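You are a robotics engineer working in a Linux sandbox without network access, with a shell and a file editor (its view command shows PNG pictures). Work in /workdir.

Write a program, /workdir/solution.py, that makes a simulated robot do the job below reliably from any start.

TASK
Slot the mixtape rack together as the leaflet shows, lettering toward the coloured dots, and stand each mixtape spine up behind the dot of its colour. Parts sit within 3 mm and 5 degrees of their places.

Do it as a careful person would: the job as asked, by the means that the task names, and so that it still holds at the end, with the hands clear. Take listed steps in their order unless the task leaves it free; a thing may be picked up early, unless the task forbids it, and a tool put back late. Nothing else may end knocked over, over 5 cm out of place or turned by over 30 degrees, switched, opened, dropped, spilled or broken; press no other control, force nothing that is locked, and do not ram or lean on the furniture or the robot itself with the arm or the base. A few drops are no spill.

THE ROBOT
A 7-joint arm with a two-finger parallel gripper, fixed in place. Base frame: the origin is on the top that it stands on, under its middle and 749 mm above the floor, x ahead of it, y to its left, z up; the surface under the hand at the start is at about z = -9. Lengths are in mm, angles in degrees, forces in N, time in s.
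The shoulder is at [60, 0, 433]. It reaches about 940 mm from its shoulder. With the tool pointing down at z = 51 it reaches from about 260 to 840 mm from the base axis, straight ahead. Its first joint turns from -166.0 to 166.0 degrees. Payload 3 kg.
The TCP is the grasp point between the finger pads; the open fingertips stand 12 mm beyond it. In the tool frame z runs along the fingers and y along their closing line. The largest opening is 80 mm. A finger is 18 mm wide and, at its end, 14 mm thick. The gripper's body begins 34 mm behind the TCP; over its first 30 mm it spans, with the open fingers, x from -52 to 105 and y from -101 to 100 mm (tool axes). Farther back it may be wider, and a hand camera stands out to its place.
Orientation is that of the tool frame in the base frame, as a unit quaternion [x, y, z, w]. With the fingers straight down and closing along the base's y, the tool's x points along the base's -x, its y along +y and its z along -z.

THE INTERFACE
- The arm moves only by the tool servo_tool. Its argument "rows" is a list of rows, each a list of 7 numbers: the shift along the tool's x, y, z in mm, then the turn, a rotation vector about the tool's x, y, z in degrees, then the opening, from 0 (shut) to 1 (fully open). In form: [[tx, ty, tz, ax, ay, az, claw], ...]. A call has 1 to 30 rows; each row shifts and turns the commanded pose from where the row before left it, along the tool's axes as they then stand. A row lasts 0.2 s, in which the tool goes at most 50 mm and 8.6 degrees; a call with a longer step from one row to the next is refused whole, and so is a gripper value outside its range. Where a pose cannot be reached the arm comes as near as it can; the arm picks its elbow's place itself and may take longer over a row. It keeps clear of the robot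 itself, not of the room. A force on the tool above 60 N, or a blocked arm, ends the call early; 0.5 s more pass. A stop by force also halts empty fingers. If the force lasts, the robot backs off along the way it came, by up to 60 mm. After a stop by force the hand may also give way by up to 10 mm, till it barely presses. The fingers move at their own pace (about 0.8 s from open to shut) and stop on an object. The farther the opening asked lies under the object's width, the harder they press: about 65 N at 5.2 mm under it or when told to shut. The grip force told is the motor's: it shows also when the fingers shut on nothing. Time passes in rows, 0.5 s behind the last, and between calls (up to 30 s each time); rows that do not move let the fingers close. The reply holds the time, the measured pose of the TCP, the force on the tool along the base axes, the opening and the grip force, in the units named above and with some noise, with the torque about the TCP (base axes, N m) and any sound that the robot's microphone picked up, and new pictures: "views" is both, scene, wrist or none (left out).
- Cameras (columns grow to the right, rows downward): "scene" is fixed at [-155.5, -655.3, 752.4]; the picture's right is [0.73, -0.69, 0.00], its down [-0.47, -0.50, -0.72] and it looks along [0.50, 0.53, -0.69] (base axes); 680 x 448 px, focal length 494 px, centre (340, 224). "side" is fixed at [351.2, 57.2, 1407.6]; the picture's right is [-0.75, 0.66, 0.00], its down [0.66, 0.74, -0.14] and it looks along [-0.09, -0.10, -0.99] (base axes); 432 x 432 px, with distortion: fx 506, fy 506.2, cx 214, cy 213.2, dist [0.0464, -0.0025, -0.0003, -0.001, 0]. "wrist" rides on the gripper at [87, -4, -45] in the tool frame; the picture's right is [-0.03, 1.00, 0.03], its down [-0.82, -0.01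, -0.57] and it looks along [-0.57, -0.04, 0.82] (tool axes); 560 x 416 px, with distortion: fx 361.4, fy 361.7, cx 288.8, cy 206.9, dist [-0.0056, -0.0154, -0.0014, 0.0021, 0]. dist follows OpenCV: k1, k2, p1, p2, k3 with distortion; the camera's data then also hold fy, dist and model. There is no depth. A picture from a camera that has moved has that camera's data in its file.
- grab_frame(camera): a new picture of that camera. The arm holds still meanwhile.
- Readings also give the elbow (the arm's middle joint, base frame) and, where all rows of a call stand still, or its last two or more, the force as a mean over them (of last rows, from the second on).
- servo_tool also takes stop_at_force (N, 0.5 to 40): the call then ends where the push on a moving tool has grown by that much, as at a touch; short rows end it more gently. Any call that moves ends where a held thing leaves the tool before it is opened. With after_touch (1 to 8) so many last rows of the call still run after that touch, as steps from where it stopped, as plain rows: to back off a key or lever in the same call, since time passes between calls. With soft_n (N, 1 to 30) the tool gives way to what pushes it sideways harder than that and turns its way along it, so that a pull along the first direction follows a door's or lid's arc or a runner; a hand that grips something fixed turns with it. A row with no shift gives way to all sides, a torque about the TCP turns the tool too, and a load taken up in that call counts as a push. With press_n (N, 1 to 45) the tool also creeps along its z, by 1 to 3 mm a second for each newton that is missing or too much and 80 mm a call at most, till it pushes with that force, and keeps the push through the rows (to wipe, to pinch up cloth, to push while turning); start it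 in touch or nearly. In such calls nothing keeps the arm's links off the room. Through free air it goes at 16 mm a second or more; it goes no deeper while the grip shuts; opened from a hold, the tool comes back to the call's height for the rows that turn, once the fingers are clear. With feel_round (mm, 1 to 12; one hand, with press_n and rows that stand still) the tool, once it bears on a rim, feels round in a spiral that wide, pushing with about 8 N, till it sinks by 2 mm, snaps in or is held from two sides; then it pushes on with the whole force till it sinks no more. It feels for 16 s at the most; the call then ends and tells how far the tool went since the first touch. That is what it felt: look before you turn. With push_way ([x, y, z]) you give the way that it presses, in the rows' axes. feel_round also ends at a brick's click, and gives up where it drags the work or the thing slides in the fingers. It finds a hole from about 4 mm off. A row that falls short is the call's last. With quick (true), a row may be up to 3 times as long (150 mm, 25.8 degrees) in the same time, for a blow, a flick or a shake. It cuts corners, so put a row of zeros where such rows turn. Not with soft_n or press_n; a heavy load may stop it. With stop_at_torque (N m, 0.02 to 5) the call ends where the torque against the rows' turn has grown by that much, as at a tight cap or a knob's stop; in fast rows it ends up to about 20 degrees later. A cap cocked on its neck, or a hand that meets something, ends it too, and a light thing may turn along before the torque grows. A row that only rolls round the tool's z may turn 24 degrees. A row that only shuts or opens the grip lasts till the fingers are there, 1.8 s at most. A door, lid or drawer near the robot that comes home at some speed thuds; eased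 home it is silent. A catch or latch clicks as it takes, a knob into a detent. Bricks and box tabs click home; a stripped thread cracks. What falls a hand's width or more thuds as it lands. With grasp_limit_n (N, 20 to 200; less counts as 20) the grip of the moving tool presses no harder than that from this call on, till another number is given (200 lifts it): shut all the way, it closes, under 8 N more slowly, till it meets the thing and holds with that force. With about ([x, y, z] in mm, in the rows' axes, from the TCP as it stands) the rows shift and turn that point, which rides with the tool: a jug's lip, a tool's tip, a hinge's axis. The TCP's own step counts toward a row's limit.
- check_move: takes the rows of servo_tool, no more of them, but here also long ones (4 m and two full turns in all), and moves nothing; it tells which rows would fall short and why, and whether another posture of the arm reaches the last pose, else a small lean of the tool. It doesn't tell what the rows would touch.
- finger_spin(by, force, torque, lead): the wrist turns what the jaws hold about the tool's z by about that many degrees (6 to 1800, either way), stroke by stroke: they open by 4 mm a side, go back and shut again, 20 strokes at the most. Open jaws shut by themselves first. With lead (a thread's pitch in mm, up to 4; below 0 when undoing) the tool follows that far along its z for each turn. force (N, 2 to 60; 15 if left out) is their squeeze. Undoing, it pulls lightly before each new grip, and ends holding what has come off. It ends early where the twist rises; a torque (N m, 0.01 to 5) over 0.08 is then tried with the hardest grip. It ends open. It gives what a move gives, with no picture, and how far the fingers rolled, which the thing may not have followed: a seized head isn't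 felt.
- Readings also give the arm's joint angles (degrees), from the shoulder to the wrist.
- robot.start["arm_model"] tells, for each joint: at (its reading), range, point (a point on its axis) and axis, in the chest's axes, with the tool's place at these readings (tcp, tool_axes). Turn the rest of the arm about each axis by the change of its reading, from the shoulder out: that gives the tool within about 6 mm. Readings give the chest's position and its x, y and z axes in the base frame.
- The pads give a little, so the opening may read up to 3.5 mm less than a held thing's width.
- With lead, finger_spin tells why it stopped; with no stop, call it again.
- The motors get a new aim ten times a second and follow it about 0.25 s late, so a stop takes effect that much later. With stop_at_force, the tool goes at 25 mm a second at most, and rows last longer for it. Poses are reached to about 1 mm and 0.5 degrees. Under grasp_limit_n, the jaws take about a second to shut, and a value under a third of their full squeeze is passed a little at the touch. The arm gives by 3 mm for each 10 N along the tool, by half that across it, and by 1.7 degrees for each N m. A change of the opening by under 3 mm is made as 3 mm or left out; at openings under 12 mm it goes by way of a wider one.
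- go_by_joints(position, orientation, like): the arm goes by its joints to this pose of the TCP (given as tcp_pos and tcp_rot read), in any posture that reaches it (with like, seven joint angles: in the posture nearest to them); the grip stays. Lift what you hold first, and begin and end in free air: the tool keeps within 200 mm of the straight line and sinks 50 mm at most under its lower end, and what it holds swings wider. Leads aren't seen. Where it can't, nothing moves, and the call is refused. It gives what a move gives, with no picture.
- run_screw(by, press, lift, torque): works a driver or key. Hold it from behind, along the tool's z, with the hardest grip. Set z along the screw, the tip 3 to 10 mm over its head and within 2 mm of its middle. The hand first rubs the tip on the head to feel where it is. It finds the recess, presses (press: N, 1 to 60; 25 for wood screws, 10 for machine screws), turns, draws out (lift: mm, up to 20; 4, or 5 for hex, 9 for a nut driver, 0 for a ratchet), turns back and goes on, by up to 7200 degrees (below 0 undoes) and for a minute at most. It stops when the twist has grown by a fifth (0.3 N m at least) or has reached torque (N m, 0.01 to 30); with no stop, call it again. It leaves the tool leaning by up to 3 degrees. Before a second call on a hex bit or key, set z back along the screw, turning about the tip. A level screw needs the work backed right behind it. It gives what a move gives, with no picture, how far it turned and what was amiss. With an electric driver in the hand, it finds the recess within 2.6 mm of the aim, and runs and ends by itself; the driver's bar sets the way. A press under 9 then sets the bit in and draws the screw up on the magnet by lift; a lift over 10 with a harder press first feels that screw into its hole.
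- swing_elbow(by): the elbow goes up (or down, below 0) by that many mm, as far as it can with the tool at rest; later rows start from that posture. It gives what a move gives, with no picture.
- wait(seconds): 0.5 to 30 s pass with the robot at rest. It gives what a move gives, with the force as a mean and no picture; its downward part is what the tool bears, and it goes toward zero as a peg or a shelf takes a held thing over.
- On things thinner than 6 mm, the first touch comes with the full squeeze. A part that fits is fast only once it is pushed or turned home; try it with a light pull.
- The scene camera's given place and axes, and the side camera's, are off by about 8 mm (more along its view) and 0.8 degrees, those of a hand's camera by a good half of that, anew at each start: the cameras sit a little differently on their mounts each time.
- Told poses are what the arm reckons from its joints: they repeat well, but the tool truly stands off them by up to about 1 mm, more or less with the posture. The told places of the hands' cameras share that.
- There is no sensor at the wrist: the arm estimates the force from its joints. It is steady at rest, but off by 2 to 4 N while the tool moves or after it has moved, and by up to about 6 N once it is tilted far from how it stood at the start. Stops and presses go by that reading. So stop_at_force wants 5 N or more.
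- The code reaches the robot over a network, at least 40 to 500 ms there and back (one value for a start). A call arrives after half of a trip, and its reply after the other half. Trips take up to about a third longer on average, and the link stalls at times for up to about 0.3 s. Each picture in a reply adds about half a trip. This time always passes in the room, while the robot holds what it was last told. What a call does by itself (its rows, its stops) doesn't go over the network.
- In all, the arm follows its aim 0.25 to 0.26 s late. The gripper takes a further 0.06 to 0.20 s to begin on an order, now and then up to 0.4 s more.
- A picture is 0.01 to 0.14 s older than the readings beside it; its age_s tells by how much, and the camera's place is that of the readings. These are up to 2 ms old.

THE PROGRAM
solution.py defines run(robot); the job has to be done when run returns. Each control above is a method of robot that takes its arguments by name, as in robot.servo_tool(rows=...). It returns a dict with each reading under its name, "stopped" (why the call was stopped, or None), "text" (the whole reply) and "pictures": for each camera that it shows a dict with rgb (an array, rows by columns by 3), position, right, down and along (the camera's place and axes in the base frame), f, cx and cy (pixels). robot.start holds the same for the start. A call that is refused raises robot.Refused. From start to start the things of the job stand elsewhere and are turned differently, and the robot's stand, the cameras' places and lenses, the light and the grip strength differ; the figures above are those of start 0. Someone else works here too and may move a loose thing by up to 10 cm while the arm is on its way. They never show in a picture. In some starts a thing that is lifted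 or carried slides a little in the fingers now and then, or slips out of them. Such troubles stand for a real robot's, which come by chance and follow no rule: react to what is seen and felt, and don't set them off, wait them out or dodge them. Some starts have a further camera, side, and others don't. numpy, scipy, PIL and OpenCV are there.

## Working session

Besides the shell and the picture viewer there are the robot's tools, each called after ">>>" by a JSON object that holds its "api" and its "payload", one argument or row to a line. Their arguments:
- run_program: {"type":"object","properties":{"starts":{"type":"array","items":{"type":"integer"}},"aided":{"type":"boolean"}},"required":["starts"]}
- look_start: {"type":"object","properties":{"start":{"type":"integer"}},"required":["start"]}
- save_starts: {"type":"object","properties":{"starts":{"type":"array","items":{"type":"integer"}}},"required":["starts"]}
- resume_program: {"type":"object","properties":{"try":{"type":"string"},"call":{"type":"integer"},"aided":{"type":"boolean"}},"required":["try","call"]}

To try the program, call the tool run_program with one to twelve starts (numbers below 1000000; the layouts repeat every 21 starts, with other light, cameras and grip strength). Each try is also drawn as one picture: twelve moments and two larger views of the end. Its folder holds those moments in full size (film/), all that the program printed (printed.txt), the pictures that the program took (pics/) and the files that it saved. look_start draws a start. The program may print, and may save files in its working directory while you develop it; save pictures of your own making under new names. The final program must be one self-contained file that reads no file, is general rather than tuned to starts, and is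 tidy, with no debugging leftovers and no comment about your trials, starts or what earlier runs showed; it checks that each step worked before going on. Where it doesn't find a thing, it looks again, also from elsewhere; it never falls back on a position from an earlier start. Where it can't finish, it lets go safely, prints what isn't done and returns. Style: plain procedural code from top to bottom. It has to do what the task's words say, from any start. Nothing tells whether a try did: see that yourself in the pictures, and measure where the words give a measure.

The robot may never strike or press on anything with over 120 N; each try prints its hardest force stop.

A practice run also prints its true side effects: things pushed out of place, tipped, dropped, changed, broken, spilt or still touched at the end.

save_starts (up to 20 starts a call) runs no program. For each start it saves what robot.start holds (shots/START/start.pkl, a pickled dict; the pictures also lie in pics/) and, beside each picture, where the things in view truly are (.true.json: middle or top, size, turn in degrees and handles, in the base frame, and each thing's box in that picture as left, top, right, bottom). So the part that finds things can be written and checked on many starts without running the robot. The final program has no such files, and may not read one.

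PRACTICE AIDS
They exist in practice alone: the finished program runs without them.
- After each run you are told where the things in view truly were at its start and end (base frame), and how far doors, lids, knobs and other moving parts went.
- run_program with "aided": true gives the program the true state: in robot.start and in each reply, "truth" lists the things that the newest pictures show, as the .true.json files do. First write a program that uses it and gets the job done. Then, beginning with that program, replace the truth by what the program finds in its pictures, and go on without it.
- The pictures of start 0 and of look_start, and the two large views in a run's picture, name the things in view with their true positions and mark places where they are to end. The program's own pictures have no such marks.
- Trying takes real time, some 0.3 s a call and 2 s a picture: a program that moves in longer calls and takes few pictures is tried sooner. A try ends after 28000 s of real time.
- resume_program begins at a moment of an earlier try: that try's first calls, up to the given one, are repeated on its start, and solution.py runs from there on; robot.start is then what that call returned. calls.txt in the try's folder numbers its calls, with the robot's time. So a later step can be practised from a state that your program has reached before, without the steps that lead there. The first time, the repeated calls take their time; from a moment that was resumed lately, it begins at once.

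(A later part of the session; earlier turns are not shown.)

```bash
cd /workdir && cat src/g_survey.py src/h_grasp.py
```

```text
# ---------------------------------------------------------------- looking round

# Views of the kit: the point looked at in the base's frame, the distance, the bearing and the slant.
BASE_VIEWS = [(10, 0, 370, 180, 8), (-10, 0, 350, 0, 12)]
PART_VIEWS = [(0, 270, 340, 0, 12), (0, 230, 360, -90, 22), (0, -210, 340, -90, 22), (0, -300, 340, 0, 12),
              (0, -250, 360, 90, 22), (0, 210, 340, 90, 22)]


def base_in(world, view, near):
    """The bare base as one picture of the hand camera shows it near a point, or None."""
    scales = world["scale"] * np.array([0.94, 0.98, 1.02, 1.06])
    for likeness, pose, scale in base_candidates(view, near, 400, range(0, 180, 3), scales, 3)[:4]:
        eye = view["camera"][:3, 3]
        base = guess("base", shift(*(pose[:3, 3] - eye) * (world["scale"] / scale - 1)) @ pose, (6, 6, 15, 0.7, 0.7, 2))
        fit(world, [view], [base], reaches=(5, 5, 3, 3, 2, 2))
        log("base_in", round(likeness, 2), round(base["match"], 2), round(base["shown"]), six_of(base["pose"]))  #dev
        if likeness > 0.35 and base["match"] > 0.65 and base["shown"] > 100:
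            return base["pose"]
    return None


def find_base(robot, world):
    """Looks where the fixed cameras suggest the base, and then all round."""
    hints = [base_candidates(view_of(robot.grab_frame(camera=name)["pictures"][name]), (300, 0, 0), 720,
                             range(0, 180, 4), [world["scale"]], 4)[0]
             for name in robot.start["pictures"] if name != "wrist"]
    places = [pose for _, pose, _ in sorted(hints, key=lambda hint: -hint[0])]
    for place in places + [turn(z=angle) @ shift(x=430) for angle in (0, -40, 40, -80, 80)]:
        outward = np.degrees(np.arctan2(place[1, 3], place[0, 3]))
        bearing = heading(place) + 180 * (np.cos(np.radians(heading(place) - outward)) < 0)
        view = look(robot, world, place[:3, 3], 430, bearing, 15)
        pose = base_in(world, view, place[:3, 3]) if view else None
        if pose is not None:
            return pose, view
    raise Trouble("the rack's base is nowhere to be seen")


def patch_colours(world, views, points):
    """The colours at some points, for each picture that shows most of them."""
    seen = [visible(world, view, points, world["things"]) for view in views]
    return [colours_at(view, project(view, points[None, shown]))[0] + 1
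            for view, shown in zip(views, seen) if shown.mean() > 0.6]


def ring_colour(world, views, base, bay, radius):
    """The colour on a circle round the middle of a bay's dot."""
    angles = np.arange(12) * np.pi / 6
    ring = np.c_[DOT_X + radius * np.cos(angles), bay + radius * np.sin(angles), np.full(12, BASE_TOP)]
    return typical(patch_colours(world, views, moved(base, ring * world["scale"])))


def typical(patches):
    """The usual colour of a patch, from those pictures in which glare washes it out least."""
    colours = sorted((np.median(patch, 0) for patch in patches), key=lambda colour: -np.ptp(np.log(colour)))
    return np.median(colours[:2], 0) if colours else np.ones(3)


def dottiness(world, views, base):
    return np.median([np.ptp(np.log(ring_colour(world, views, base, bay, 2) / ring_colour(world, views, base, bay, 7.5)))
                      for bay in BAYS])


def views_of(robot, world, frame, plan):
    views = [look(robot, world, moved(frame, [(x, y, 30)])[0], distance, heading(frame) + bearing, slant)
             for x, y, distance, bearing, slant in plan]
    return [view for view in views if view]


def measure_base(robot, world):
    """Finds the base and its front, and measures on it the kit's scale and how the hand camera truly sits."""
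    pose, view = find_base(robot, world)
    pose = max((pose, pose @ turn(z=180)), key=lambda way_round: dottiness(world, [view], way_round))
    kit = shift(*pose[:3, 3]) @ turn(z=heading(pose))
    world.update(kit=kit, floor=kit[2, 3] + 125)
    sightings = [(view, pose)] + [(view, base_in(world, view, kit[:3, 3])) for view in views_of(robot, world, kit, BASE_VIEWS)]
    base, views, hits = guess("base", kit, BASE_SPREAD), [], []
    for view, pose in sightings:
        if pose is not None:
            alone = guess("base", pose @ turn(z=180 * (apart(pose, kit)[1] > 90)), BASE_SPREAD)
            hits += [(len(views), 0, dict(hit, thing=base)) for _, _, hit in all_hits(world, [view], [alone], [], 2)]
            views.append(view)
    for reach in (100, 10, 2):
        adjust(world, views, [base], hits, reach, True)
    fit(world, views, [base], reaches=(4, 2.5, 2), calibrate=True)
    if len(views) < 2 or base["match"] < 0.7:
        raise Trouble("the pictures of the base don't agree")
    world.update(base=base, things=[base], level=base["pose"][2, 3])
    return views


def survey(robot, world):
    """Finds the base, the dots' colours and the parts."""
    views = measure_base(robot, world)
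    base = world["base"]
    views += views_of(robot, world, base["pose"], PART_VIEWS)
    fit(world, views, [base], reaches=(6, 4, 2.5, 2), calibrate=True)
    world["level"] = base["pose"][2, 3]
    find_parts(world, views, 0.55)
    world.update(floor=world["level"], headroom=TRAVEL_HEIGHT)

    # A touch on a rib of the base gives the height more surely than the pictures do.
    rib = base["pose"] @ shift(0, BAYS[3] / 2 * world["scale"], RIB_TOP * world["scale"])
    error = press(robot, world, base, rib, 8, 22)
    log("level", world["level"], "touch", error)  #dev
    world["mount"] = shift(*np.mean([view["tool"][2, :3] for view in views], 0) * error) @ world["mount"]
    for view in views:
        view.update(slack=np.eye(4), camera=view["tool"] @ world["mount"])
    for thing in world["things"]:
        spread = (8, 8, 0.3, 0.1, 0.1, 3) if thing is base else STANDING_SPREAD[thing["kind"]]
        thing.update(guess(thing["kind"], raised(thing["pose"], error), spread))
    fit(world, views, world["things"], reaches=(7, 5, 3, 2, 2), calibrate=True)
    world.update(kit=base["pose"], level=base["pose"][2, 3], floor=base["pose"][2, 3])
    log("mount", six_of(inverse(world["told_mount"]) @ world["mount"]), round(world["scale"], 3), six_of(base["pose"]), np.abs([six_of(v["slack"]) for v in views]).max(0))  #dev
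    take_stock(world, views)
    read_dots(robot, world, views)
    dump(world, views)  #dev


def read_dots(robot, world, views):
    """Takes the dots' colours. In full light two may look alike; they are looked at from all sides, so the hand shades them."""
    base = world["base"]["pose"]
    for count, (slant, bearing) in enumerate(itertools.product((35, 12, 50), (180, 0, 90, -90, 135, -45, 45, -135))):
        world["dots"] = tints([ring_colour(world, views, base, bay, 1.2) for bay in BAYS])
        unlike, pair = min((np.linalg.norm(world["dots"][a] - world["dots"][b]), (a, b))
                           for a, b in itertools.combinations(range(len(BAYS)), 2))
        log("dots", unlike, pair)  #dev
        if unlike > 0.25:
            break
        x, y = np.array([DOT_X, BAYS[pair[count % 2]]]) * world["scale"]
        views += views_of(robot, world, base, [(x, y, 160, bearing, slant)])


def forget(world, thing):
    world["things"] = [other for other in world["things"] if other is not thing]


def rack_shape(world):
    """The base with all that is set in it, as one shape."""
    back = inverse(placed(world, world["base"], None))
    return shape([dict(part, frame=back @ placed(world, thing, None) @ part["frame"]) for thing in world["things"]
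                  if thing is world["base"] or thing.get("job") for part in thing["form"]["prisms"]])


def refit(world, views, thing, spread, nudges=(), least=0.6):
    """Measures a thing afresh where it is believed to be and, if it matches poorly, at places nudged from there.

    Tells whether it was found, or None if the pictures don't show its place. What is set in the base goes with it.
    """
    whole = thing is world["base"]
    rides = [other is thing or bool(whole and other.get("job")) for other in world["things"]]
    others = [other for other, along in zip(world["things"], rides) if not along]
    form, pivot = rack_shape(world) if whole else thing["form"], guess(thing["kind"], thing["pose"], 0, thing["held"])["pivot"]
    best = None
    for nudge in [np.eye(4), *nudges]:
        trial = dict(guess(thing["kind"], thing["pose"] @ pivot @ nudge @ inverse(pivot), spread, thing["held"]), form=form)
        fit(world, [dict(view) for view in views], [trial], others, (12, 8, 5, 3, 2) if thing["held"] else (7, 4, 3, 2, 2))
        trial["evidence"] = trial["shown"] * (trial["match"] - 0.5)
        if best is None or trial["evidence"] > best["evidence"] + 0.04 * best["shown"] + 0.7:
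            best = trial
        if trial["shown"] < 2 or (trial is best and trial["match"] > 0.87 and (thing["held"] or np.allclose(nudge, np.eye(4)))):
            break
    log("  refit", thing["kind"], "held" * thing["held"], six_of(inverse(thing["pose"] @ pivot) @ best["pose"] @ pivot), round(best["match"], 2), round(best["shown"]))  #dev
    if best["match"] < least:
        return None if best["shown"] < 15 else False
    change = best["pose"] @ inverse(thing["pose"])
    for other in itertools.compress(world["things"], rides):
        other["pose"] = change @ other["pose"]
    return True


def find_rack(world, views):
    """Measures the base, with all that is set in it, and searches round its place if it matches poorly there."""
    base = world["base"]
    if refit(world, views, base, RACK_SPREAD, AROUND, 0.77) is not False:
        return
    trace(views)
    form = rack_shape(world)
    points, tangents = moved(placed(world, base, None), form["points"][::16]), form["tangents"][::16] @ base["pose"][:3, :3].T
    seen = [visible(world, view, points, [dict(base, form=form)]) for view in views]
    shifts = np.array([shift(x, y) for x, y in itertools.product(range(-114, 115, 3), repeat=2) if np.hypot(x, y) < 115])
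    found = []
    for angle in np.arange(-30, 31, 1.5):
        changes = base["pose"] @ shifts @ turn(z=angle) @ inverse(base["pose"])
        likeness = sum(support(view, changes, points[some], tangents[some])[0].sum(1) for view, some in zip(views, seen))
        found.append((likeness.max(), shifts[likeness.argmax()] @ turn(z=angle)))
    nudges = [nudge for _, nudge in sorted(found, key=lambda entry: -entry[0])[:4]]
    if not refit(world, views, base, RACK_SPREAD, nudges):
        raise Trouble("the rack can't be found again")


def take_stock(world, views):
    """Brings all that is known about the things into line with new pictures."""
    find_rack(world, views)
    for part in world["things"][1:]:
        spread, least = (SEATED_SPREAD, 0.45) if part.get("job") else (STANDING_SPREAD, 0.82)
        if not part["held"] and refit(world, views, part, spread[part["kind"]], least=least) is False:
            forget(world, part)
    find_parts(world, views)
    for tape in world["things"]:
        if tape["kind"] == "tape" and not tape["held"]:
            along, rim = np.linspace(-0.47, 0.47, 24), (-0.35, 0.35)
            for patch in ((along, rim, [1]), ([-0.5], rim, 0.6 + along / 2), ([0.5], rim, 0.6 + along / 2)):
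                tape["colours"] = tape.get("colours", []) + patch_colours(world, views, face_points(world, tape, *patch))


def look_round(robot, world, point, bearings=(0, 90, -90)):
    frame = shift(*point[:2], world["level"]) @ turn(z=heading(world["kit"]))
    views = views_of(robot, world, frame, [(0, 0, 360, bearing, 16) for bearing in bearings])
    if views:
        take_stock(world, views)


def face_points(world, part, xs, ys, zs):
    """A grid on a part, given in shares of its length, thickness and height."""
    return moved(part["pose"], np.array(list(itertools.product(xs, ys, zs))) * size_of(world, part["kind"]))


def tints(colours):
    """Hue and saturation, freed of the light's own colour, as points whose distance tells how unlike they are."""
    palest = min(colours, key=lambda colour: np.ptp(np.log(colour)))
    colours = np.array(colours) / (palest if np.ptp(np.log(palest)) < 0.2 else 1)
    red, green, blue = colours.T / colours.max(1)
    points = np.c_[red - (green + blue) / 2, (green - blue) * 0.866]
    saturation = np.linalg.norm(points, axis=1, keepdims=True)
    return np.c_[points / (saturation + 0.07), 0.7 * saturation]


def lettering(world, views, sign, side):
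    """How much writing the pictures show on one face of the sign; None if they don't show that face."""
    points = face_points(world, sign, np.linspace(-0.28, 0.28, 90), [side / 2], (0.72, 0.78, 0.84))
    facing = [view for view in views if unit(view["camera"][:3, 3] - points.mean(0)) @ sign["pose"][:3, 1] * side > 0.12]
    contrasts = [abs(np.diff(np.log(patch[:, 0] + 25))).mean() for patch in patch_colours(world, facing, points)]
    return np.median(contrasts) if contrasts else None


# ---------------------------------------------------------------- choosing a grip

GRIP_DEPTH = {"divider": 7, "sign": 8, "rail": 5, "tape": 5}
FINGER_ROOM = {"divider": 14, "sign": 16, "rail": 14, "tape": 5.5}
WAY_IN = [shift(z=height) for height in range(20, 130, 20)]

# The tray, about the base's place on it: its holders and rim as low boxes, and spots between them that are flat.
TRAY = [(-62, 62, 222, 395, 0, 10), (40, 120, -405, -215, 0, 10), (-120, -40, -405, -235, 0, 10),
        (-165, 165, 405, 412, 0, 3), (-165, 165, -412, -405, 0, 3), (158, 165, -412, 412, 0, 3), (-165, -158, -412, 412, 0, 3)]
TRAY += [(x - 13, x + 13, y - 23, y + 23, 0, 15) for x in (-132, 132) for y in (-113, 113)]
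FLAT_SPOTS = [(x, y) for x in (-110, 110) for y in (250, 300, 345)] + [(-100, 0), (100, 0), (0, -290), (0, -345)]


def raised(pose, height):
    return shift(z=height) @ pose


def tilt(pose):
    return np.degrees(np.arccos(np.clip(pose[2, 2], -1, 1)))


def seats(world, job):
    """The poses in the rack that are right for a job's part."""
    base, kind = world["base"]["pose"], job["kind"]
    seat = base @ shift(*np.r_[job["at"], SEAT_Z[kind]] * world["scale"]) @ turn(z=-90 * (kind in ("sign", "rail")))
    return [seat] if kind == "sign" else [seat, seat @ turn(z=180)]


def tray_boxes(world):
    boxes = [box(*np.multiply(limits, world["scale"])) for limits in TRAY]
    return [(world["kit"] @ pose, half) for pose, half in boxes] + world["bad spots"]


def standing_places(world, thing):
    """Poses on the tray's flat spots, with their prices. A part that is far from upright may be stood on end first."""
    length, _, height = size_of(world, thing["kind"])
    stances = [(0, np.eye(4))]
    if tilt(thing["pose"]) > 40 and abs(thing["pose"][2, 0]) < 0.9:
        stances += [(8, shift(z=length / 2) @ turn(y=way) @ shift(z=-height / 2)) for way in (-90, 90)]
    places, boxes = [], obstacles(dict(world, floor=-400), thing) + tray_boxes(world)
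    for (x, y), angle, (price, stance) in itertools.product(FLAT_SPOTS, range(0, 360, 30), stances):
        pose = world["kit"] @ shift(x * world["scale"], y * world["scale"]) @ turn(z=angle) @ stance
        gap = box_gap([np.eye(4)], [bounds(world, dict(thing, pose=pose))], boxes)[0]
        if gap > 6:
            places.append((price + 30 / gap + np.linalg.norm((pose - thing["pose"])[:2, 3]) / 300, pose))
    return places


def way_out(world, thing):
    """Shifts that take a part out of its holder, and from under the robot's stand where that overhangs it."""
    pose, half = bounds(world, thing)
    for aside in (0, -15, 15, -30, 30, -45, 45):
        sideways = unit(np.cross([0, 0, 1], pose[:3, 0])) * aside
        way = [shift(z=18)] + [shift(*sideways + [0, 0, height]) for height in range(20, 150, 20)]
        if box_gap(way[1:], [(pose, half)], STAND).min() > 8:
            return way
    return [shift(z=height) for height in range(20, 150, 20)]


def upright_grips(world, thing, leans):
    """Grips on the faces of a standing part. With a lean, the fingers tip the part about its lower edge as they shut.

    A grip has the tool's pose in the part's frame ("hold"), the part's pose once it is gripped ("from"), the width
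    between the fingers then ("span"), and the width that they need to get round it ("round").
    """
    kind = thing["kind"]
    length, thickness, height = size_of(world, kind)
    step, usual = (15, 45) if length > 200 else (7, 16)
    most, grips = int((length / 2 - 18) // step) * step, []
    for offset, flip, pitch, lean in itertools.product(range(-most, most + 1, step), (0, 180), range(-50, 51, 10), leans):
        depth = GRIP_DEPTH[kind] - (tip_depth(pitch) - tip_depth(0)) * (kind == "rail")
        grips.append({"price": (offset / usual) ** 2 + abs(pitch) / 7 + (pitch / 35) ** 4 + lean ** 2 / 4,
                      "hold": shift(offset, 0, height - depth) @ turn(z=flip) @ turn(y=180 + pitch),
                      "from": thing["pose"] @ turn(x=lean), "span": thickness,
                      "round": thickness + 2 * height * np.radians(abs(lean))})
    return grips


def tip_depth(pitch):
    """How far the lowest corner of a pitched finger lies under the TCP."""
    return 12 * np.cos(np.radians(pitch)) + 9 * abs(np.sin(np.radians(pitch)))


def all_grips(world, thing):
    """Grips on a part that lies anyhow: on its faces from either long edge, and on its long edges from either face."""
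    length, thickness, height = size_of(world, thing["kind"])
    sides = [(shift(z=height), thickness, (17, 10), length / 2 - 15), (turn(x=180), thickness, (17, 10), 28)]
    sides += [(shift(0, -side * thickness / 2, height / 2) @ turn(x=90 * side), height, (thickness + 6, thickness - 1.5),
               25 if thing["kind"] == "divider" else 42) for side in (-1, 1) if height < 75]
    grips = []
    for side, span, depths, most in sides:
        for share, flip, pitch, depth, lean in itertools.product((0, -0.5, 0.5, -1, 1), (0, 180), range(-60, 61, 15), depths,
                                                                 (0, -12, 12, -25, 25)):
            middle = side @ shift(share * most, 0, -depth / 2)
            tip = middle @ shift(z=-depth / 2) @ turn(z=flip) @ turn(y=180 + pitch)
            hold = tip @ shift(9 * np.sign(pitch), 0, -12)
            start = thing["pose"] @ middle @ turn(x=lean) @ inverse(middle)
            slant = 180 - tilt(start @ hold)
            if slant < 80:
                grips.append({"price": (share * most / 35) ** 2 + (slant / 35) ** 2 + (lean / 8) ** 2 + 2 * (depth != depths[0]),
                              "hold": hold, "from": start, "span": span, "round": span + (depth + 6) * np.radians(abs(lean))})
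    return grips


def ladder(world, kind, hold, pose, way):
    """What it costs to hold a part at a pose and along a way from there, and the postures for that."""
    part = bounds(world, {"kind": kind, "pose": inverse(hold)})
    return posture_chain(world, np.array([np.eye(4)] + way) @ pose @ hold, HAND + [part])


def crampedness(world, thing, tool, way, width):
    """A price for how near the hand comes to other things on its way; infinite where it would touch them."""
    boxes, tools = obstacles(world, thing) + STAND, np.array([np.eye(4)] + way[:4]) @ tool
    gap = box_gap(tools[:1], fingers(width), boxes + tray_boxes(world))[0] * 3 + 7
    for some in (tools[:1], tools[1:]):
        if gap > 1:
            gap = min(gap, box_gap(some, HAND, boxes).min(), box_gap(some, fingers(width), boxes).min() * 3 + 10)
    return 6 * max(1 - gap / 12, 0) ** 2 if gap > 1 else np.inf


def best_move(world, thing, grips, goals, refused=()):
    """The cheapest grip that takes a part to one of the goals, each a (price, pose), or None.

    The grip comes back with its whole "price", the number of its "goal" and the "way" out of the part's place.
    """
    kind, way, best, patience = thing["kind"], way_out(world, thing), {"price": np.inf}, 150
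    own = [bounds(world, dict(thing, pose=np.eye(4)))]
    for grip in sorted(grips, key=lambda grip: grip["price"]):
        hold, price = grip["hold"], grip["price"] + min(price for price, _ in goals)
        if price > best["price"] or patience < 0:
            break
        if any(np.allclose(hold, other) for other in refused) or box_gap([hold], HAND, own)[0] < 2:
            continue
        price += crampedness(world, thing, grip["from"] @ hold, way, grip["round"])
        cost, leaving = ladder(world, kind, hold, grip["from"], way) if price < best["price"] else (np.inf, [])
        price += cost - min(price for price, _ in goals)
        for number in np.argsort([price for price, _ in goals]):
            total = price + goals[number][0]
            if total < best["price"]:
                total += crampedness(world, thing, goals[number][1] @ hold, WAY_IN, grip["span"])
            if total < best["price"]:
                patience -= best["price"] < 25
                cost, arriving = ladder(world, kind, hold, goals[number][1], WAY_IN)
                total += cost + (np.linalg.norm(leaving[-1] - arriving[-1]) / 200 if len(arriving) > 3 else np.inf)
            if total < best["price"]:
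                best = dict(grip, price=total, goal=number, way=way)
    return best if "goal" in best else None


def move_to_seat(world, thing, job):
    goals = [(0, seat) for seat in seats(world, job)]
    for leans in ((0,), (-3, 3, -6, 6)) if tilt(thing["pose"]) < 20 else ():
        move = best_move(world, thing, upright_grips(world, thing, leans), goals, job["failed grips"])
        if move:
            return move
    return None
```

```bash
cd /workdir && cat src/i_work.py; cat tmp/devtail.py; cat tmp/ed.py
```

```text
# ---------------------------------------------------------------- taking a part and putting it in

# Heights over its seat at which a part is aimed a last time and at which its way down is corrected.
STAGES = {"divider": (40, 31, 23, 19), "sign": (50, 41, 28, 22), "rail": (50, 41, 28, 22), "tape": (58, 52, 16, 4)}
# Heights over its seat under which a part has entered its joint, and under which it may be let go.
ENTERED = {"divider": 14.2, "sign": 26, "rail": 26, "tape": 8}
SET = {"divider": 5, "sign": 12, "rail": 12, "tape": 3.5}
BOARD_PROBES = [(x, 0) for x in (0, 4, -4, 8, -8, 12, -12)]
PROBES = {"divider": [(0, 0), (0, 0), (1.5, 0), (-1.5, 0), (0, 0.8), (0, -0.8), (3, 0), (-3, 0)],
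          "sign": BOARD_PROBES, "rail": BOARD_PROBES, "tape": [(0, 0), (0, 0), (1.5, 0), (-1.5, 0), (4, 0), (-4, 0)]}
LENGTHWISE = [shift(x=side * x) for x in (5, 10, 16, 22, 28) for side in (-1, 1)]
AROUND = [shift(x, y) for x in (0, -4, 4) for y in (0, -3, 3, -6, 6)][1:]
SLIDES = [shift(x, 0, z) @ turn(y=pitch) for pitch in (0, -4, 4) for z in (0, -3, -6, -9) for x in (0, -3, 3, -7, 7)]


def is_board(part):
    return part["kind"] in ("sign", "rail")


def lower(robot, world, pose, heights, force, pace=1.2):
    """Lowers the tool in stages over a pose, each making up for the error of the last. Tells whether it got there."""
    for height in heights:
        world["aim"] = world["tool"]
        if not slide(robot, world, (raised(pose, height), pace), stop_at_force=force):
            return False
    return True


def press(robot, world, thing, spot, force, doubt):
    """Presses with shut fingers on a spot whose height is known to within `doubt`. Returns how much higher it is felt."""
    way, boxes, choices = [shift(z=height) for height in (0, 25, 50, 75)], obstacles(world, thing) + STAND, []
    for angle, lean in itertools.product(range(0, 360, 30), (0, -15, 15)):
        tool = spot @ turn(z=angle) @ turn(y=180 + lean) @ shift(z=-12)
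        gap = min(box_gap([tool], HAND, obstacles(world) + STAND)[0], box_gap([tool], fingers(0), boxes)[0] + 10)
        cost, postures = posture_chain(world, np.array(way) @ tool, HAND) if gap > 3 else (np.inf, [])
        if len(postures) == len(way):
            choices.append((cost + abs(lean) + 20 * max(1 - gap / (10 + doubt), 0), tool, postures[-1], lean))
    if not choices:
        raise Trouble("the fingers can't reach the spot to press on")
    _, tool, posture, lean = min(choices, key=lambda choice: choice[0])
    set_opening(robot, world, 0)
    travel(robot, world, posture)
    slide(robot, world, (raised(tool, doubt + 4), 5), stop_at_force=12)
    felt = [np.inf]
    while len(felt) < 6 and not (len(felt) > 1 and abs(felt[-1] - felt[-2]) < 0.7):
        if lower(robot, world, tool, [-doubt - 0.4 * force], force, 1) or not world["reply"]["stopped"]:
            felt.append(np.inf)
            break
        felt.append(world["tool"][2, 3] - tool[2, 3])
        slide(robot, world, (raised(tool, felt[-1] + 3), 2))
    log("  felt", np.array(felt))  #dev
    slide(robot, world, (raised(tool, 75), 15))
    if felt[-1] > doubt + 2:
        raise Trouble("the fingers did not meet the spot where it was seen")
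    return felt[-1] - 8 * np.sin(np.radians(abs(lean)))


def look_at_board(robot, world, board):
    """Measures the sign or the rail from both sides. The sign's frame is set so that its lettering faces -y."""
    views = views_of(robot, world, board["pose"], [(0, 0, 370, bearing, 18) for bearing in (90, -90)])
    if views and not refit(world, views, board, STANDING_SPREAD[board["kind"]], LENGTHWISE):
        raise Trouble("it is not where it was")
    if board["kind"] == "sign":
        front, back = (lettering(world, views, board, side) for side in (-1, 1))
        log("lettering", front, back)  #dev
        if front is None and back is None:
            raise Trouble("neither of its faces can be seen")
        if (front or 0.07) < (back or 0.07):
            board["pose"] = board["pose"] @ turn(z=180)


def holds(world, part):
    return abs(world["reply"]["gripper_width"] - size_of(world, part["kind"])[1] + 1) < 3


def check_hold(world, part):
    if not holds(world, part):
        raise Trouble("the fingers don't hold it")


def pull_free(robot, world, part):
    """Draws a held part out of its holder. One that is wedged askew would lift the tray, so it is tipped out."""
    tool, length = world["aim"], size_of(world, part["kind"])[0]
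    if slide(robot, world, (raised(tool, 6), 1.5), (raised(tool, 18), 3), stop_at_force=9):
        return
    pose = tool @ part["pose"]
    straighten = turn(z=-np.clip((heading(world["kit"]) - heading(pose) + 45) % 90 - 45, -2, 2))
    for end in sorted((-1, 1), key=lambda end: -end * inverse(part["pose"])[0, 3]):
        check_hold(world, part)
        slide(robot, world, (tool, 2), stop_at_force=20)
        corner = pose @ shift(x=end * length / 2)
        for angle in (6.5, 8.5, 11):
            log("  stuck", world["reply"]["force"], world["reply"]["gripper_width"], world["reply"]["stopped"])  #dev
            tipped = raised(corner, -1.5) @ turn(y=end * angle) @ inverse(corner) @ tool
            slide(robot, world, (tipped, 0.8), (tipped @ straighten, 1), stop_at_force=28)
            if world["reply"]["stopped"]:
                break
            if world["reply"]["force"][2] > -9 and slide(robot, world, (raised(world["aim"], 16), 2), stop_at_force=9):
                return
    raise Trouble("it is stuck in its holder")


def take(robot, world, part, job):
    """Grips a part and lifts it. Returns the number of the seat for which the grip is meant."""
    kind = part["kind"]
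    if is_board(part):
        look_at_board(robot, world, part)
    grip, lean, number = choose_grip(world, part, seats(world, job), job["failed grips"])
    way = way_out(world, part)
    postures = ladder(world, kind, grip, part["pose"] @ turn(x=lean), way)[1]
    way = way[:len(postures) - 1]
    log("take", kind, six_of(grip), lean, number, len(way), round(world["price"], 1))  #dev
    job["failed grips"].append(grip)
    set_opening(robot, world, 44)
    travel(robot, world, postures[:5][-1])
    job["failed grips"].pop()
    before = part["pose"]
    spread, nudges = ((0.3, 2, 0.5, 1.5, 0.1, 1), AROUND[:4]) if is_board(part) else (STANDING_SPREAD[kind], AROUND + LENGTHWISE)
    if not refit(world, [snap(robot, world)], part, spread, nudges, 0.7) or apart(before, part["pose"])[0] > 7:
        raise Trouble("it is not where it was")
    tool = part["pose"] @ turn(x=lean) @ grip
    set_opening(robot, world, width_to_grip(world, kind, lean) + FINGER_ROOM[kind])
    world["way back"] = [step @ tool for step in way[:5]]
    if not (slide(robot, world, (way[1] @ raised(tool, 12), 5), stop_at_force=8)
            and lower(robot, world, tool, (27, 22, 0), 8, 4)):
        job["failed grips"].append(grip)
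        raise Trouble("the fingers did not get round it")
    set_opening(robot, world, 0)
    log("  width", world["reply"]["gripper_width"], round(size_of(world, kind)[1], 1), world["reply"]["force"])  #dev
    check_hold(world, part)
    in_hand = six_of(grip @ inverse(world["tool"]) @ part["pose"] @ turn(x=lean)) * [1, 0, 1, 0, 1, 0]
    part.update(held=True, job=None, grip=grip, origin=(part["pose"] @ turn(x=lean), way), pose=inverse(grip) @ pose_of(in_hand))
    pull_free(robot, world, part)
    slide(robot, world, *[(step @ tool, 5) for step in way[1:]], stop_at_force=10)
    log("  lifted", world["reply"]["force"], world["reply"]["gripper_width"], world["reply"]["stopped"])  #dev
    check_hold(world, part)
    if world["reply"]["stopped"] or world["reply"]["force"][2] < -12:
        raise Trouble("it caught on something")
    return number


def aim(robot, world, part, job, number, at_rack=True):
    """Looks at the held part and the rack. Returns the tool's pose at which the part would sit in its seat."""
    check_hold(world, part)
    view = snap(robot, world)
    if is_board(part):
        refit(world, [view], part, (0.01, 0.5, 0.6, 0.15, 0.4, 0.15), [shift(y=0.8), shift(y=-0.8)] + SLIDES[::5])
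    else:
        refit(world, [view], part, (1.5, 0.5, 1.5, 0.2, 1.5, 0.2), SLIDES)
    true_error(world, part)  #dev
    if at_rack:
        find_rack(world, [view])
    return seats(world, job)[number] @ inverse(part["pose"])


def push_home(robot, world, kind, home):
    """Lowers the held part into its seat, gently till it has entered its joint. Returns how far it stays above."""
    lower(robot, world, home, STAGES[kind][1:] + (-2,), 9)
    left = world["tool"][2, 3] - home[2, 3]
    log("  end", six_of(inverse(home) @ world["tool"]), world["reply"]["stopped"], world["reply"]["force"])  #dev
    for force in (15,) * int(left > 1) if kind == "tape" else (20, 30, 40):
        if left > ENTERED[kind] or (force > 20 and left < 1):
            break
        lower(robot, world, home, [-3 - 0.35 * force], force, 1)
        left = world["tool"][2, 3] - home[2, 3]
        log("  pressed", force, six_of(inverse(home) @ world["tool"]), world["reply"]["stopped"], world["reply"]["force"])  #dev
    return left


def let_go(robot, world, part, pose):
    part.update(held=False, pose=pose)
    set_opening(robot, world, size_of(world, part["kind"])[1] + FINGER_ROOM[part["kind"]] * 0.75)
    slide(robot, world, (raised(world["aim"], 22), 4), stop_at_force=10)
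    slide(robot, world, (raised(world["aim"], 50), 15))


def bring_over(robot, world, part, job, number):
    """Carries the held part over its seat, and follows a rack that has been moved. Returns the tool's pose at the seat."""
    for _ in range(3):
        postures = ladder(world, part["kind"], inverse(part["pose"]), seats(world, job)[number], way_in())[1]
        job["failed grips"].append(part["grip"])
        if len(postures) < 4:
            raise Trouble("this grip doesn't reach its place")
        travel(robot, world, postures[-1])
        job["failed grips"].pop()
        home = aim(robot, world, part, job, number)
        if np.linalg.norm((home - world["tool"])[:2, 3]) < 10 and apart(home, world["tool"])[1] < 5:
            return home
    raise Trouble("the rack keeps showing in other places")


def put_in(robot, world, part, job, number):
    kind = part["kind"]
    for probe in PROBES[kind]:
        home = bring_over(robot, world, part, job, number)
        top = world["tool"][2, 3] - home[2, 3]
        clear_of_sign = shift(*world["base"]["pose"][:3, 0] * -6 * (kind == "tape")) @ home
        slide(robot, world, (raised(clear_of_sign, top), 3), (raised(clear_of_sign, STAGES[kind][0]), 5), stop_at_force=9)
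        home = aim(robot, world, part, job, number, kind != "tape") @ part["pose"] @ shift(*probe) @ inverse(part["pose"])
        if apart(home, clear_of_sign)[0] < 15 + np.linalg.norm(probe):
            left = push_home(robot, world, kind, home)
            check_hold(world, part)
            if left < SET[kind]:
                part["job"] = job
                return let_go(robot, world, part, raised(seats(world, job)[number], max(left, 0)))
        slide(robot, world, (raised(world["aim"], top + home[2, 3] - world["tool"][2, 3]), 5), stop_at_force=15)
    raise Trouble("it does not go in")


def seat_of(world, part):
    return min(seats(world, part["job"]), key=lambda seat: apart(seat, part["pose"])[1])


def misfit(world, part):
    """How far the two lower corners of a part in the rack are from their places, along the part's axes."""
    corners = np.array([(-0.5, 0, 0), (0.5, 0, 0)]) * size_of(world, part["kind"])
    return moved(inverse(seat_of(world, part)) @ part["pose"], corners) - corners


def sits_right(world, part):
    off = misfit(world, part)
    return np.linalg.norm(off.mean(0)) < 2.7 and abs(off).max() < 3.5


def seen_in_seat(world, views, part):
    """Measures the rack and a part in it, which may stand high or aslant. Tells whether it is there."""
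    length = size_of(world, part["kind"])[0]
    tilts = [shift(z=rise) @ turn(y=side * np.degrees(2 * rise / length)) for rise in (3, 6, 10) for side in (-1, 0, 1)]
    find_rack(world, views)
    part["pose"] = seat_of(world, part)
    seen = refit(world, views, part, SEATED_SPREAD[part["kind"]], tilts)
    log("  misfit", misfit(world, part).ravel())  #dev
    return seen


def settle(robot, world, part):
    """Looks at a part that has been let go in the rack, and presses down an end of it that stands high."""
    length, _, height = size_of(world, part["kind"])
    if not is_board(part) and seen_in_seat(world, [snap(robot, world)], part) and abs(misfit(world, part)).max() < 1.6:
        return
    for force in (20, 30, 38, 38, None):
        plan = [(0, part["job"]["at"][1], 320, bearing, 36) for bearing in (-30, 30)]
        views = views_of(robot, world, world["base"]["pose"], plan)
        if not (views and seen_in_seat(world, views, part)):
            raise Trouble("it isn't seen in its place")
        off = misfit(world, part)
        if off[:, 2].max() < 1.6 or force is None:
            break
        spot = part["pose"] @ shift(0.32 * length * np.clip(off[1, 2] - off[0, 2], -1, 1), 0, height)
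        press(robot, world, part, spot, 12 if part["kind"] == "tape" else force, 6 + off[:, 2].max())
    if not sits_right(world, part):
        raise Trouble("it doesn't sit right")


# ---------------------------------------------------------------- the job

# Places round the base at which to look for a part that is missing.
RACK_VIEWS = [(0, 90, 340, -30, 30), (0, 0, 380, 0, 10), (0, -90, 340, 30, 30)]
SEARCH = [(0, 0), (0, 300), (0, -300), (-170, 0), (-150, 400), (-150, -400), (150, -450), (100, 480)]


def part_for(world, job):
    parts = [thing for thing in world["things"] if thing["kind"] == job["kind"]]
    if job["kind"] == "tape" and parts:
        unlike = ((world["dots"][:, None] - tints([typical(tape["colours"]) for tape in parts])) ** 2).sum(2)
        parts = [parts[number] for bay, number in zip(*linear_sum_assignment(unlike)) if BAYS[bay] == job["at"][1]]
    free = [part for part in parts if not part.get("job") or part["job"] is job]
    return min(free, key=lambda part: apart(part["pose"], seats(world, job)[0])[0], default=None)


def do_job(robot, world, job):
    for x, y in SEARCH:
        if not missing(world, job["kind"]):
            break
        look_round(robot, world, moved(world["kit"], [(x, y, 0)])[0], (30, -120))
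    part = part_for(world, job)
    if part is None:
        raise Trouble("it isn't seen standing anywhere")
    part["job"] = job if apart(part["pose"], seats(world, job)[0])[0] < 18 else None
    if not part["job"] or (job["kind"] == "tape" and not sits_right(world, part)):
        put_in(robot, world, part, job, take(robot, world, part, job))
    settle(robot, world, part)


def rise(robot, world):
    """Takes the hand up from the work, by the way that it came down."""
    legs = [(pose, 4) for pose in world.pop("way back", [])
            if pose[2, 3] > world["tool"][2, 3] and apart(pose, world["tool"])[0] < 110]
    last = legs[-1][0] if legs else world["aim"]
    slide(robot, world, *legs, (raised(last, max(world["floor"] + 230 - last[2, 3], 0)), 5), stop_at_force=12)


def back_off(robot, world):
    """Frees the hand and takes it up. A part that it still holds is put back where it came from."""
    part = next((thing for thing in world["things"] if thing["held"]), None)
    if part and holds(world, part):
        origin, way = part["origin"]
        tools = [step @ origin @ inverse(part["pose"]) for step in way[::-1] + [shift(z=-2)]]
        if np.linalg.norm((tools[-1] - world["tool"])[:2, 3]) > 50:
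            rise(robot, world)
            postures = ladder(world, part["kind"], inverse(part["pose"]), origin, way)[1]
            if len(postures) < 4:
                raise Trouble("it can't be put back")
            travel(robot, world, postures[-1])
        slide(robot, world, *[(tool, 2) for tool in tools if tool[2, 3] < world["tool"][2, 3]], (tools[-1], 2), stop_at_force=8)
        let_go(robot, world, part, origin)
    elif part:
        forget(world, part)
    if world["opening"] == 0 and world["reply"]["gripper_width"] > 1:
        set_opening(robot, world, min(world["reply"]["gripper_width"] + 5, 80))
    rise(robot, world)


def work_at(robot, world, job):
    """Tries a job till it is done, with a fresh look round after each trouble. Tells whether it is done."""
    for _ in range(6):
        try:
            if "trouble at" in world:
                back_off(robot, world)
                look_round(robot, world, world.pop("trouble at"))
                true_changes(world)  #dev
            do_job(robot, world, job)
            return True
        except (Trouble, robot.Refused) as trouble:
            print(f"{job['name']}: {trouble}")
            log("TROUBLE", job["name"], trouble, six_of(world["tool"]))  #dev
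            if "standing" in str(trouble) or _ == 4: raise SystemError  #dev
            world.setdefault("trouble at", world["tool"][:3, 3])
    return False


def remoteness(world, job):
    """How near to the robot, or how far from it, a job's part stands. The worst need the room that the others leave."""
    part = part_for(world, job)
    return abs(np.linalg.norm((part["pose"][:3, 3] - SHOULDER)[:2]) - 500) if part else np.inf


def jobs_left(world, jobs):
    return [job for job in jobs if not any(part.get("job") is job and sits_right(world, part) for part in world["things"])]


def build(robot, world, jobs):
    """Puts the rack together in its order and fills it. Then checks it all, and mends what is amiss."""
    for _ in range(3):
        left = jobs_left(world, jobs)
        if not left or not all(work_at(robot, world, job) for job in left if job["kind"] != "tape"):
            return
        for job in sorted((job for job in left if job["kind"] == "tape"), key=lambda job: remoteness(world, job)):
            work_at(robot, world, job)
        back_off(robot, world)
        take_stock(world, views_of(robot, world, world["base"]["pose"], RACK_VIEWS))
        log("FINAL", np.array([np.linalg.norm(misfit(world, part).mean(0)) for part in world["things"] if part.get("job")]))  #dev


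def run(robot):
    DEV["robot"] = robot  #dev
    places = [("divider", f"divider {number}", (0, y)) for number, y in enumerate(SLOTS, 1)]
    places += [("sign", "the sign", (NOTCH_X, 0)), ("rail", "the front rail", (-NOTCH_X, 0))]
    places += [("tape", f"the mixtape for dot {number}", (0, y)) for number, y in enumerate(BAYS, 1)]
    jobs = [{"kind": kind, "name": name, "at": at, "failed grips": []} for kind, name, at in places]
    mount = inverse(told_tool(robot.start)) @ told_camera(robot.start["pictures"]["wrist"])
    world = {"told_mount": mount, "opening": 80}
    note(world, robot.start, told_tool(robot.start))
    for _ in range(3):
        try:
            if "dots" not in world:
                world.update(mount=mount, scale=0.97, things=[], floor=300, headroom=0)
                slide(robot, world, (raised(world["aim"], max(380 - world["aim"][2, 3], 0)), 30))
                survey(robot, world)
            build(robot, world, jobs)
            break
        except (Trouble, robot.Refused) as trouble:
            print(f"Trouble: {trouble}")
            log("TROUBLE", trouble)  #dev
    try:
        back_off(robot, world)
    except (Trouble, robot.Refused) as trouble:
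        print(f"The hand could not be taken clear: {trouble}")
    left = [job["name"] for job in jobs_left(world, jobs)]
    print("Not done: " + ", ".join(left) if left else "The rack is built and all mixtapes are in their places.")


DEV = {'truth':[]}
KIND={'rack divider':'divider','front rail':'rail','rack sign':'sign','tape rack base':'base'}
def log(*a):
    np.set_printoptions(suppress=True,precision=1,linewidth=170,formatter={'float_kind':lambda x:'%.1f'%x})
    with open("log.txt","a") as f: print(*[("STOP" if isinstance(x,str) and "as much as was asked" in x else round(float(x),3) if isinstance(x,(float,np.floating)) else x) for x in a],file=f)
def dump(world,views):
    import pickle
    V=[{k:(x.astype(np.float16) if k=='image' else x) for k,x in v.items() if k not in('edges','lines')} for v in views]
    pickle.dump(dict(views=V,ordered=True,world={k:x for k,x in world.items() if k!='reply'},truth=DEV['robot'].start.get('truth')),open('survey.pkl','wb'))
def snap(robot,world):
    import pickle
    r=robot.grab_frame(camera="wrist");DEV['truth']=r.get('truth') or []
    v=wrist_view(world, r["pictures"]["wrist"], world["reply"]["gripper_width"]);DEV['n']=DEV.get('n',0)+1
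    log(' snap',DEV['n'],'t',world['reply']['time_s'])
    with open('snaps.pkl','ab') as f: T=[{k:x for k,x in t.items() if k not in('form','colours')} for t in world['things']];pickle.dump(({k:x for k,x in world.items() if k!='reply'}|{'truth':DEV['truth'],'things':T,'base':T[0] if T else None},v['width']),f)
    return v
def _kind(t): return KIND.get(t['name'],'tape' if t['name'].endswith('mixtape') else None)
def true_error(world,part):
    P=world['tool']@bounds(world,part)[0]
    e=[(moved(inverse(P),[t['centre']])[0],t['tilt'],np.ptp(t['foot_top_z'])-size_of(world,part['kind'])[2]) for t in DEV['truth'] if _kind(t)==part['kind']]
    if e: log('  true',*min(e,key=lambda x:np.linalg.norm(x[0])))
def true_changes(world):
    for t in DEV['truth']:
        if _kind(t) and min([np.linalg.norm(bounds(world,x)[0][:3,3]-t['centre']) for x in world['things'] if x['kind']==_kind(t)]+[999])>4: log('UNKNOWN',t['name'],t['centre'],t['yaw'],t['tilt'],t['foot_top_z'])
_note=note
def note(world,reply,aim):
    _note(world,reply,aim)
    x={k:v for k,v in reply.items() if k not in DEV['robot'].start and k!='stops so far' and 'allow' not in k and 'mean' not in k and 'as much as' not in str(v)}
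    if x: log('  !!',reply['time_s'],str(x)[:150],reply['tcp_pos'])

_run=run
def run(robot):
    import time
    t=time.time()
    try: _run(robot)
    except SystemError: print('gave up')
    r=robot.grab_frame(camera='scene')
    import pickle;pickle.dump(r.get('truth'),open('end.pkl','wb'));log('END real',round(time.time()-t),'cpu',round(time.process_time()))
def sub(f,a,b):
    import glob
    f=glob.glob('/workdir/src/'+f+'_*.py')[0] if len(f)==1 else f
    s=open(f).read(); assert s.count(a)==1,(f,a,s.count(a)); open(f,'w').write(s.replace(a,b))
def between(f,a,b,new):
    import glob
    f=glob.glob('/workdir/src/'+f+'_*.py')[0] if len(f)==1 else f
    s=open(f).read();i=s.index(a);j=s.index(b,i) if b else len(s);open(f,'w').write(s[:i]+new+s[j:])
```

View /workdir/start0/pics/000_scene.png

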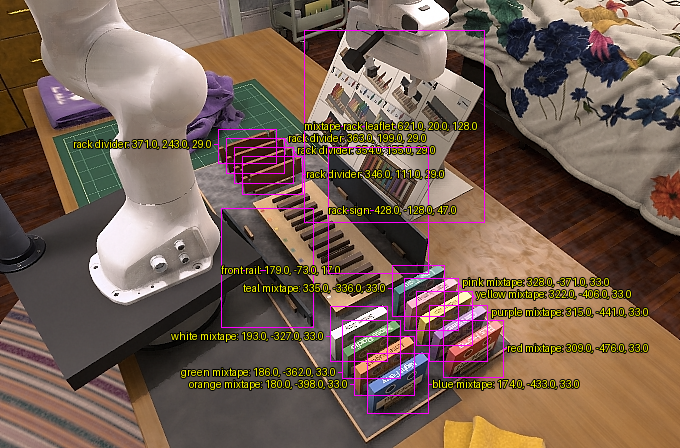

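```bash
cd /workdir && ls runs | tail -30; ls runs/024_* | head -30; cat tmp/dev.py; cat tmp/plan.py; cat tmp/t10.py; cat tmp/ov.py; cat tmp/lg.sh; cat tmp/fin.py; cat tmp/st.py; nproc
```

```text
019_start4
019_start7
019_start9
021_start4
021_start9
022_start22
022_start23
022_start24
022_start25
022_start26
022_start27
022_start28
022_start29
022_start31
022_start32
022_start33
022_start34
024_start42
024_start44
024_start45
024_start48
024_start50
024_start53
024_start55
024_start56
024_start57
024_start59
024_start60
024_start62
025_start59
runs/024_start42:
calls.txt
end.pkl
film
film.png
log.txt
pics
printed.txt
snaps.pkl
solution.py
survey.pkl

runs/024_start44:
calls.txt
end.pkl
film
film.png
log.txt
pics
printed.txt
snaps.pkl
solution.py
survey.pkl

runs/024_start45:
calls.txt
end.pkl
film
film.png
log.txt
import sys,glob,json,pickle,os,time;sys.path.insert(0,'/workdir/tmp')
from cam import load
from mont import mont
for _f in sorted(glob.glob('/workdir/src/[a-y]_*.py')): exec(compile(open(_f).read(),_f,'exec'))
np.set_printoptions(suppress=True,precision=2,linewidth=170)
def draw(world,view,things,scale=2,others=()):
    im=cv2.resize(np.clip(255*(view['image']/255)**0.7,0,255).astype(np.uint8)[:,:,::-1],None,fx=scale,fy=scale,interpolation=cv2.INTER_CUBIC)
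    for t in things:
        h=edge_hits(world,view,t,things+list(others),2)
        if not h: continue
        uv=(project(view,moved(placed(world,t,view),SHAPES[t['kind']]['points'][h['expected']]))+.5)*scale-.5
        for p,g in zip(uv,h['confirmed']): cv2.circle(im,(int(p[0]*4),int(p[1]*4)),3,(0,255,0) if g else (0,0,255),-1,cv2.LINE_AA,2)
    return im
KIND={'rack divider':'divider','front rail':'rail','rack sign':'sign','tape rack base':'base'}
def truth_things(T):
    out=[]
    for t in T:
        k=KIND.get(t['name'],'tape' if t['name'].endswith('mixtape') else None)
        if k: out.append(dict(guess(k,shift(*t['centre'][:2],t['foot_top_z'][0])@turn(z=t['yaw']+(90 if k=='base' else 0)),[1,1,1,.2 if k=='base' else 2,.2,1]),name=t['name']))
    return out
def shot(s):
    st=pickle.load(open(f'/workdir/shots/{s}/start.pkl','rb'));T=json.load(open(f'/workdir/shots/{s}/pics/000_scene.true.json'))['things']
    things=truth_things(T);sg=[t for t in things if t['kind']=='sign'][0];scale=[t for t in T if t['name']=='rack sign'][0]['size'][0]/370
    if not any(t['kind']=='base' for t in things): things.append(dict(guess('base',sg['pose']@turn(z=-90)@shift(x=-131.5*scale),[1]*6),name='base'))
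    return st,things,scale
SHOTS=sorted(int(x) for x in os.listdir('/workdir/shots'))
def log(*a):
    if os.environ.get('V'): print(*a)
def replay(d):
    D=pickle.load(open(d+'/survey.pkl','rb'));views=D['views']
    for v in views: v['image']=v['image'].astype(np.float32);v['slack']=np.eye(4)
    world=dict(told_mount=D['told_mount'],mount=D['told_mount'],scale=.97,things=[])
    queue=views if D.get('ordered') else [views[0],views[-2],views[-1]]+views[1:-2]
    queue=list(queue)
    def nxt(*a):
        if not queue: return None
        v=queue.pop(0);v['camera']=v['tool']@world['mount'];return v
    def fb(r,w):
        v=nxt();return base_in(w,v,D['kit'][:3,3]),v
    globals().update(look=nxt,find_base=fb)
    return world,survey(None,world),D
def snaps(d):
    out=[];f=open(d+'/snaps.pkl','rb');pics=sorted(glob.glob(d+'/pics/*wrist.png'),key=lambda p:int(os.path.basename(p).split('_')[0]))[1:]
    for p in pics:
        try: w,width=pickle.load(f)
        except EOFError: break
        [t.update(form=SHAPES[t['kind']]) for t in w['things']];out.append((w,p,width))
    return out
def snapview(S,k):
    w,p,width=S[k];return w,wrist_view(w,load(p),width)
exec(open('tmp/dev.py').read())
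NAMES='red orange yellow green teal blue purple pink white'.split()
def full_shot(s):
    st,things,scale=shot(s)
    for f in glob.glob(f'shots/{s}/pics/*.true.json'):
        for t in truth_things(json.load(open(f))['things']):
            if all(apart(t['pose'],u['pose'])[0]>8 for u in things) and t['kind']!='base': things.append(t)
    base=[t for t in things if t['kind']=='base'][0];sg=[t for t in things if t['kind']=='sign'][0]
    if moved(inverse(base['pose']),[sg['pose'][:3,3]])[0][0]<0: base['pose']=base['pose']@turn(z=180)
    things.sort(key=lambda t:t['kind']!='base')
    mount = inverse(told_tool(st)) @ told_camera(st["pictures"]["wrist"])
    w=dict(told_mount=mount,mount=mount,scale=scale,things=things,base=base,kit=base['pose'],level=base['pose'][2,3],floor=base['pose'][2,3],headroom=135,opening=44,posture=np.array(st['joint angles']))
    return w
if __name__=='__main__':
  for s in map(int,sys.argv[1:]):
    w=full_shot(s);t0=time.time();out=[]
    places = [("divider",(0, y)) for y in SLOTS]+[("sign",(NOTCH_X, 0)), ("rail",(-NOTCH_X, 0))]+[("tape",(0, y)) for y in BAYS]
    rng=np.random.default_rng(int(os.environ.get('SEED',0))+s)
    for kind,at in places:
        job=dict(kind=kind,at=at)
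        free=[t for t in w['things'] if t['kind']==kind and not t.get('job')]
        if not free: continue
        part=min(free,key=lambda p:apart(p['pose'],seats(w,job)[0])[0]) if kind!='tape' else free[rng.integers(len(free))]
        try:
            grip,lean,n=choose_grip(w,part,seats(w,job))
        except Trouble:
            print(s,kind,at,'NOGRIP');part.update(job=job,pose=seats(w,job)[0]);continue
        A=ladder(w,kind,grip,part['pose']@turn(x=lean),way_out(w,part))[1]
        w['opening']=44
        r0=route(w,A[:5][-1],135) or route(w,A[:5][-1],0)
        if r0 is None: print(s,kind,at,'NO ROUTE TO',w['posture'],A[:5][-1])
        w['posture']=A[-1];part.update(held=True,pose=inverse(grip));w['opening']=0
        B=ladder(w,kind,grip,seats(w,job)[n],way_in())[1]
        r=route(w,B[-1],135)
        if r is None:
            r=route(w,B[-1],0) or route(w,B[-1],0,60);print(s,kind,at,'LOW' if r else 'NO ROUTE',A[-1].round(),B[-1].round(),len(A),len(B))
        if os.environ.get('D') and w['price']>7.5: print(s,kind,at,round(w['price'],1),six_of(grip)[[0]],len(A),len(B),B[0].round(),B[-1].round(),'gap',arm_gap(B,obstacles(w),carried_boxes(w)).min().round(),arm_gap(A,obstacles(w),carried_boxes(w)).min().round(),'cramp',round(crampedness(w,part,grip,seats(w,job)[n],way_in(),0),1))
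        out.append('%s%.0f/%d%s%s'%(kind[0],w['price'],len(r or []),('L%d'%lean if lean else '')+'p%d'%round(np.degrees(np.arccos(-grip[2,2]))/10),'F' if abs(B[-1][4])>100 else ''))
        part.update(held=False,job=job,pose=seats(w,job)[n]);w['posture']=B[:5][-1]
    print(s,round(time.time()-t0),' '.join(out),flush=True)
exec(open('tmp/dev.py').read())
import subprocess
for s in (42,44,48):
    o=subprocess.run(f'grep -A5 -m1 thud runs/024_start{s}/log.txt | grep snap',shell=True,capture_output=True,text=True).stdout
    S=snaps(f'runs/024_start{s}');ks=[int(l.split()[1])-1 for l in o.splitlines()[:3]]
    views=[snapview(S,k)[1] for k in ks];w=S[ks[0]][0];trace(views);t0=time.time()
    find_fallen(w,views,'tape',w['trouble at'] if 'trouble at' in w else on_level(views[0],[[288,207]],30)[0]);print(time.time()-t0)
exec(open('tmp/dev.py').read())
ims=[]
for a in sys.argv[3:]:
    d,ks=a.split(':');S=snaps(sorted(glob.glob('runs/*'+d))[-1])
    for k in ks.split(','):
        k=int(k);w,v=snapview(S,k-1 if k>0 else k);ims.append(draw(w,v,w['things']))
mont(ims,'tmp/m.png',int(sys.argv[1]),float(sys.argv[2])/2)
#!/bin/bash
# usage: lg.sh start pattern before after
d=$(ls -d runs/*_start$1 | tail -1)
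grep -v -e ^cand -e base_in -e '0.0 0$' $d/log.txt | grep -m1 -B$3 -A$4 -e "$2" | cut -c1-150
exec(open('tmp/dev.py').read())
NAMES='red orange yellow green teal blue purple pink white'.split()
for d in sorted(glob.glob('runs/'+sys.argv[1]+'_*')):
    S=snaps(d);T={}
    for tr in [s[0]['truth'] for s in S]+[pickle.load(open(d+'/end.pkl','rb'))]:
        for t in tr or []: T[t['name']]=t
    w=S[-1][0];s=w['scale'];o=''
    for n,b in zip(NAMES,BAYS):
        t=T.get(n+' mixtape')
        e=moved(inverse(w['base']['pose']),[t['centre']])[0]-np.array([0,b,56])*s
        if np.linalg.norm(e)<15: o+=' | %.0f %.0f %.1f t%d'%(*e,t['tilt'])
    print(d[14:],o)
exec(open('tmp/dev.py').read())
import re
def arr(l): return np.array(re.search(r'\[([^\]]*)\]',l).group(1).split(),float)
for kind in sys.argv[2:]:
  for d in sorted(glob.glob('runs/'+sys.argv[1]+'_*')):
    cur=None;out=''
    for l in open(d+'/log.txt'):
        if l.startswith('take'): cur=l.split()[1];G=pose_of(arr(l))[:3,:3]
        if cur!=kind: continue
        if l.startswith('  end'): v=G@arr(l)[:3];out+=' | %.1f %.1f %.1f'%tuple(v)
        if l.startswith('  pressed'): out+=' >%.1f'%(G@arr(l)[:3])[2]
    print(kind,d[14:],out)
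2
```

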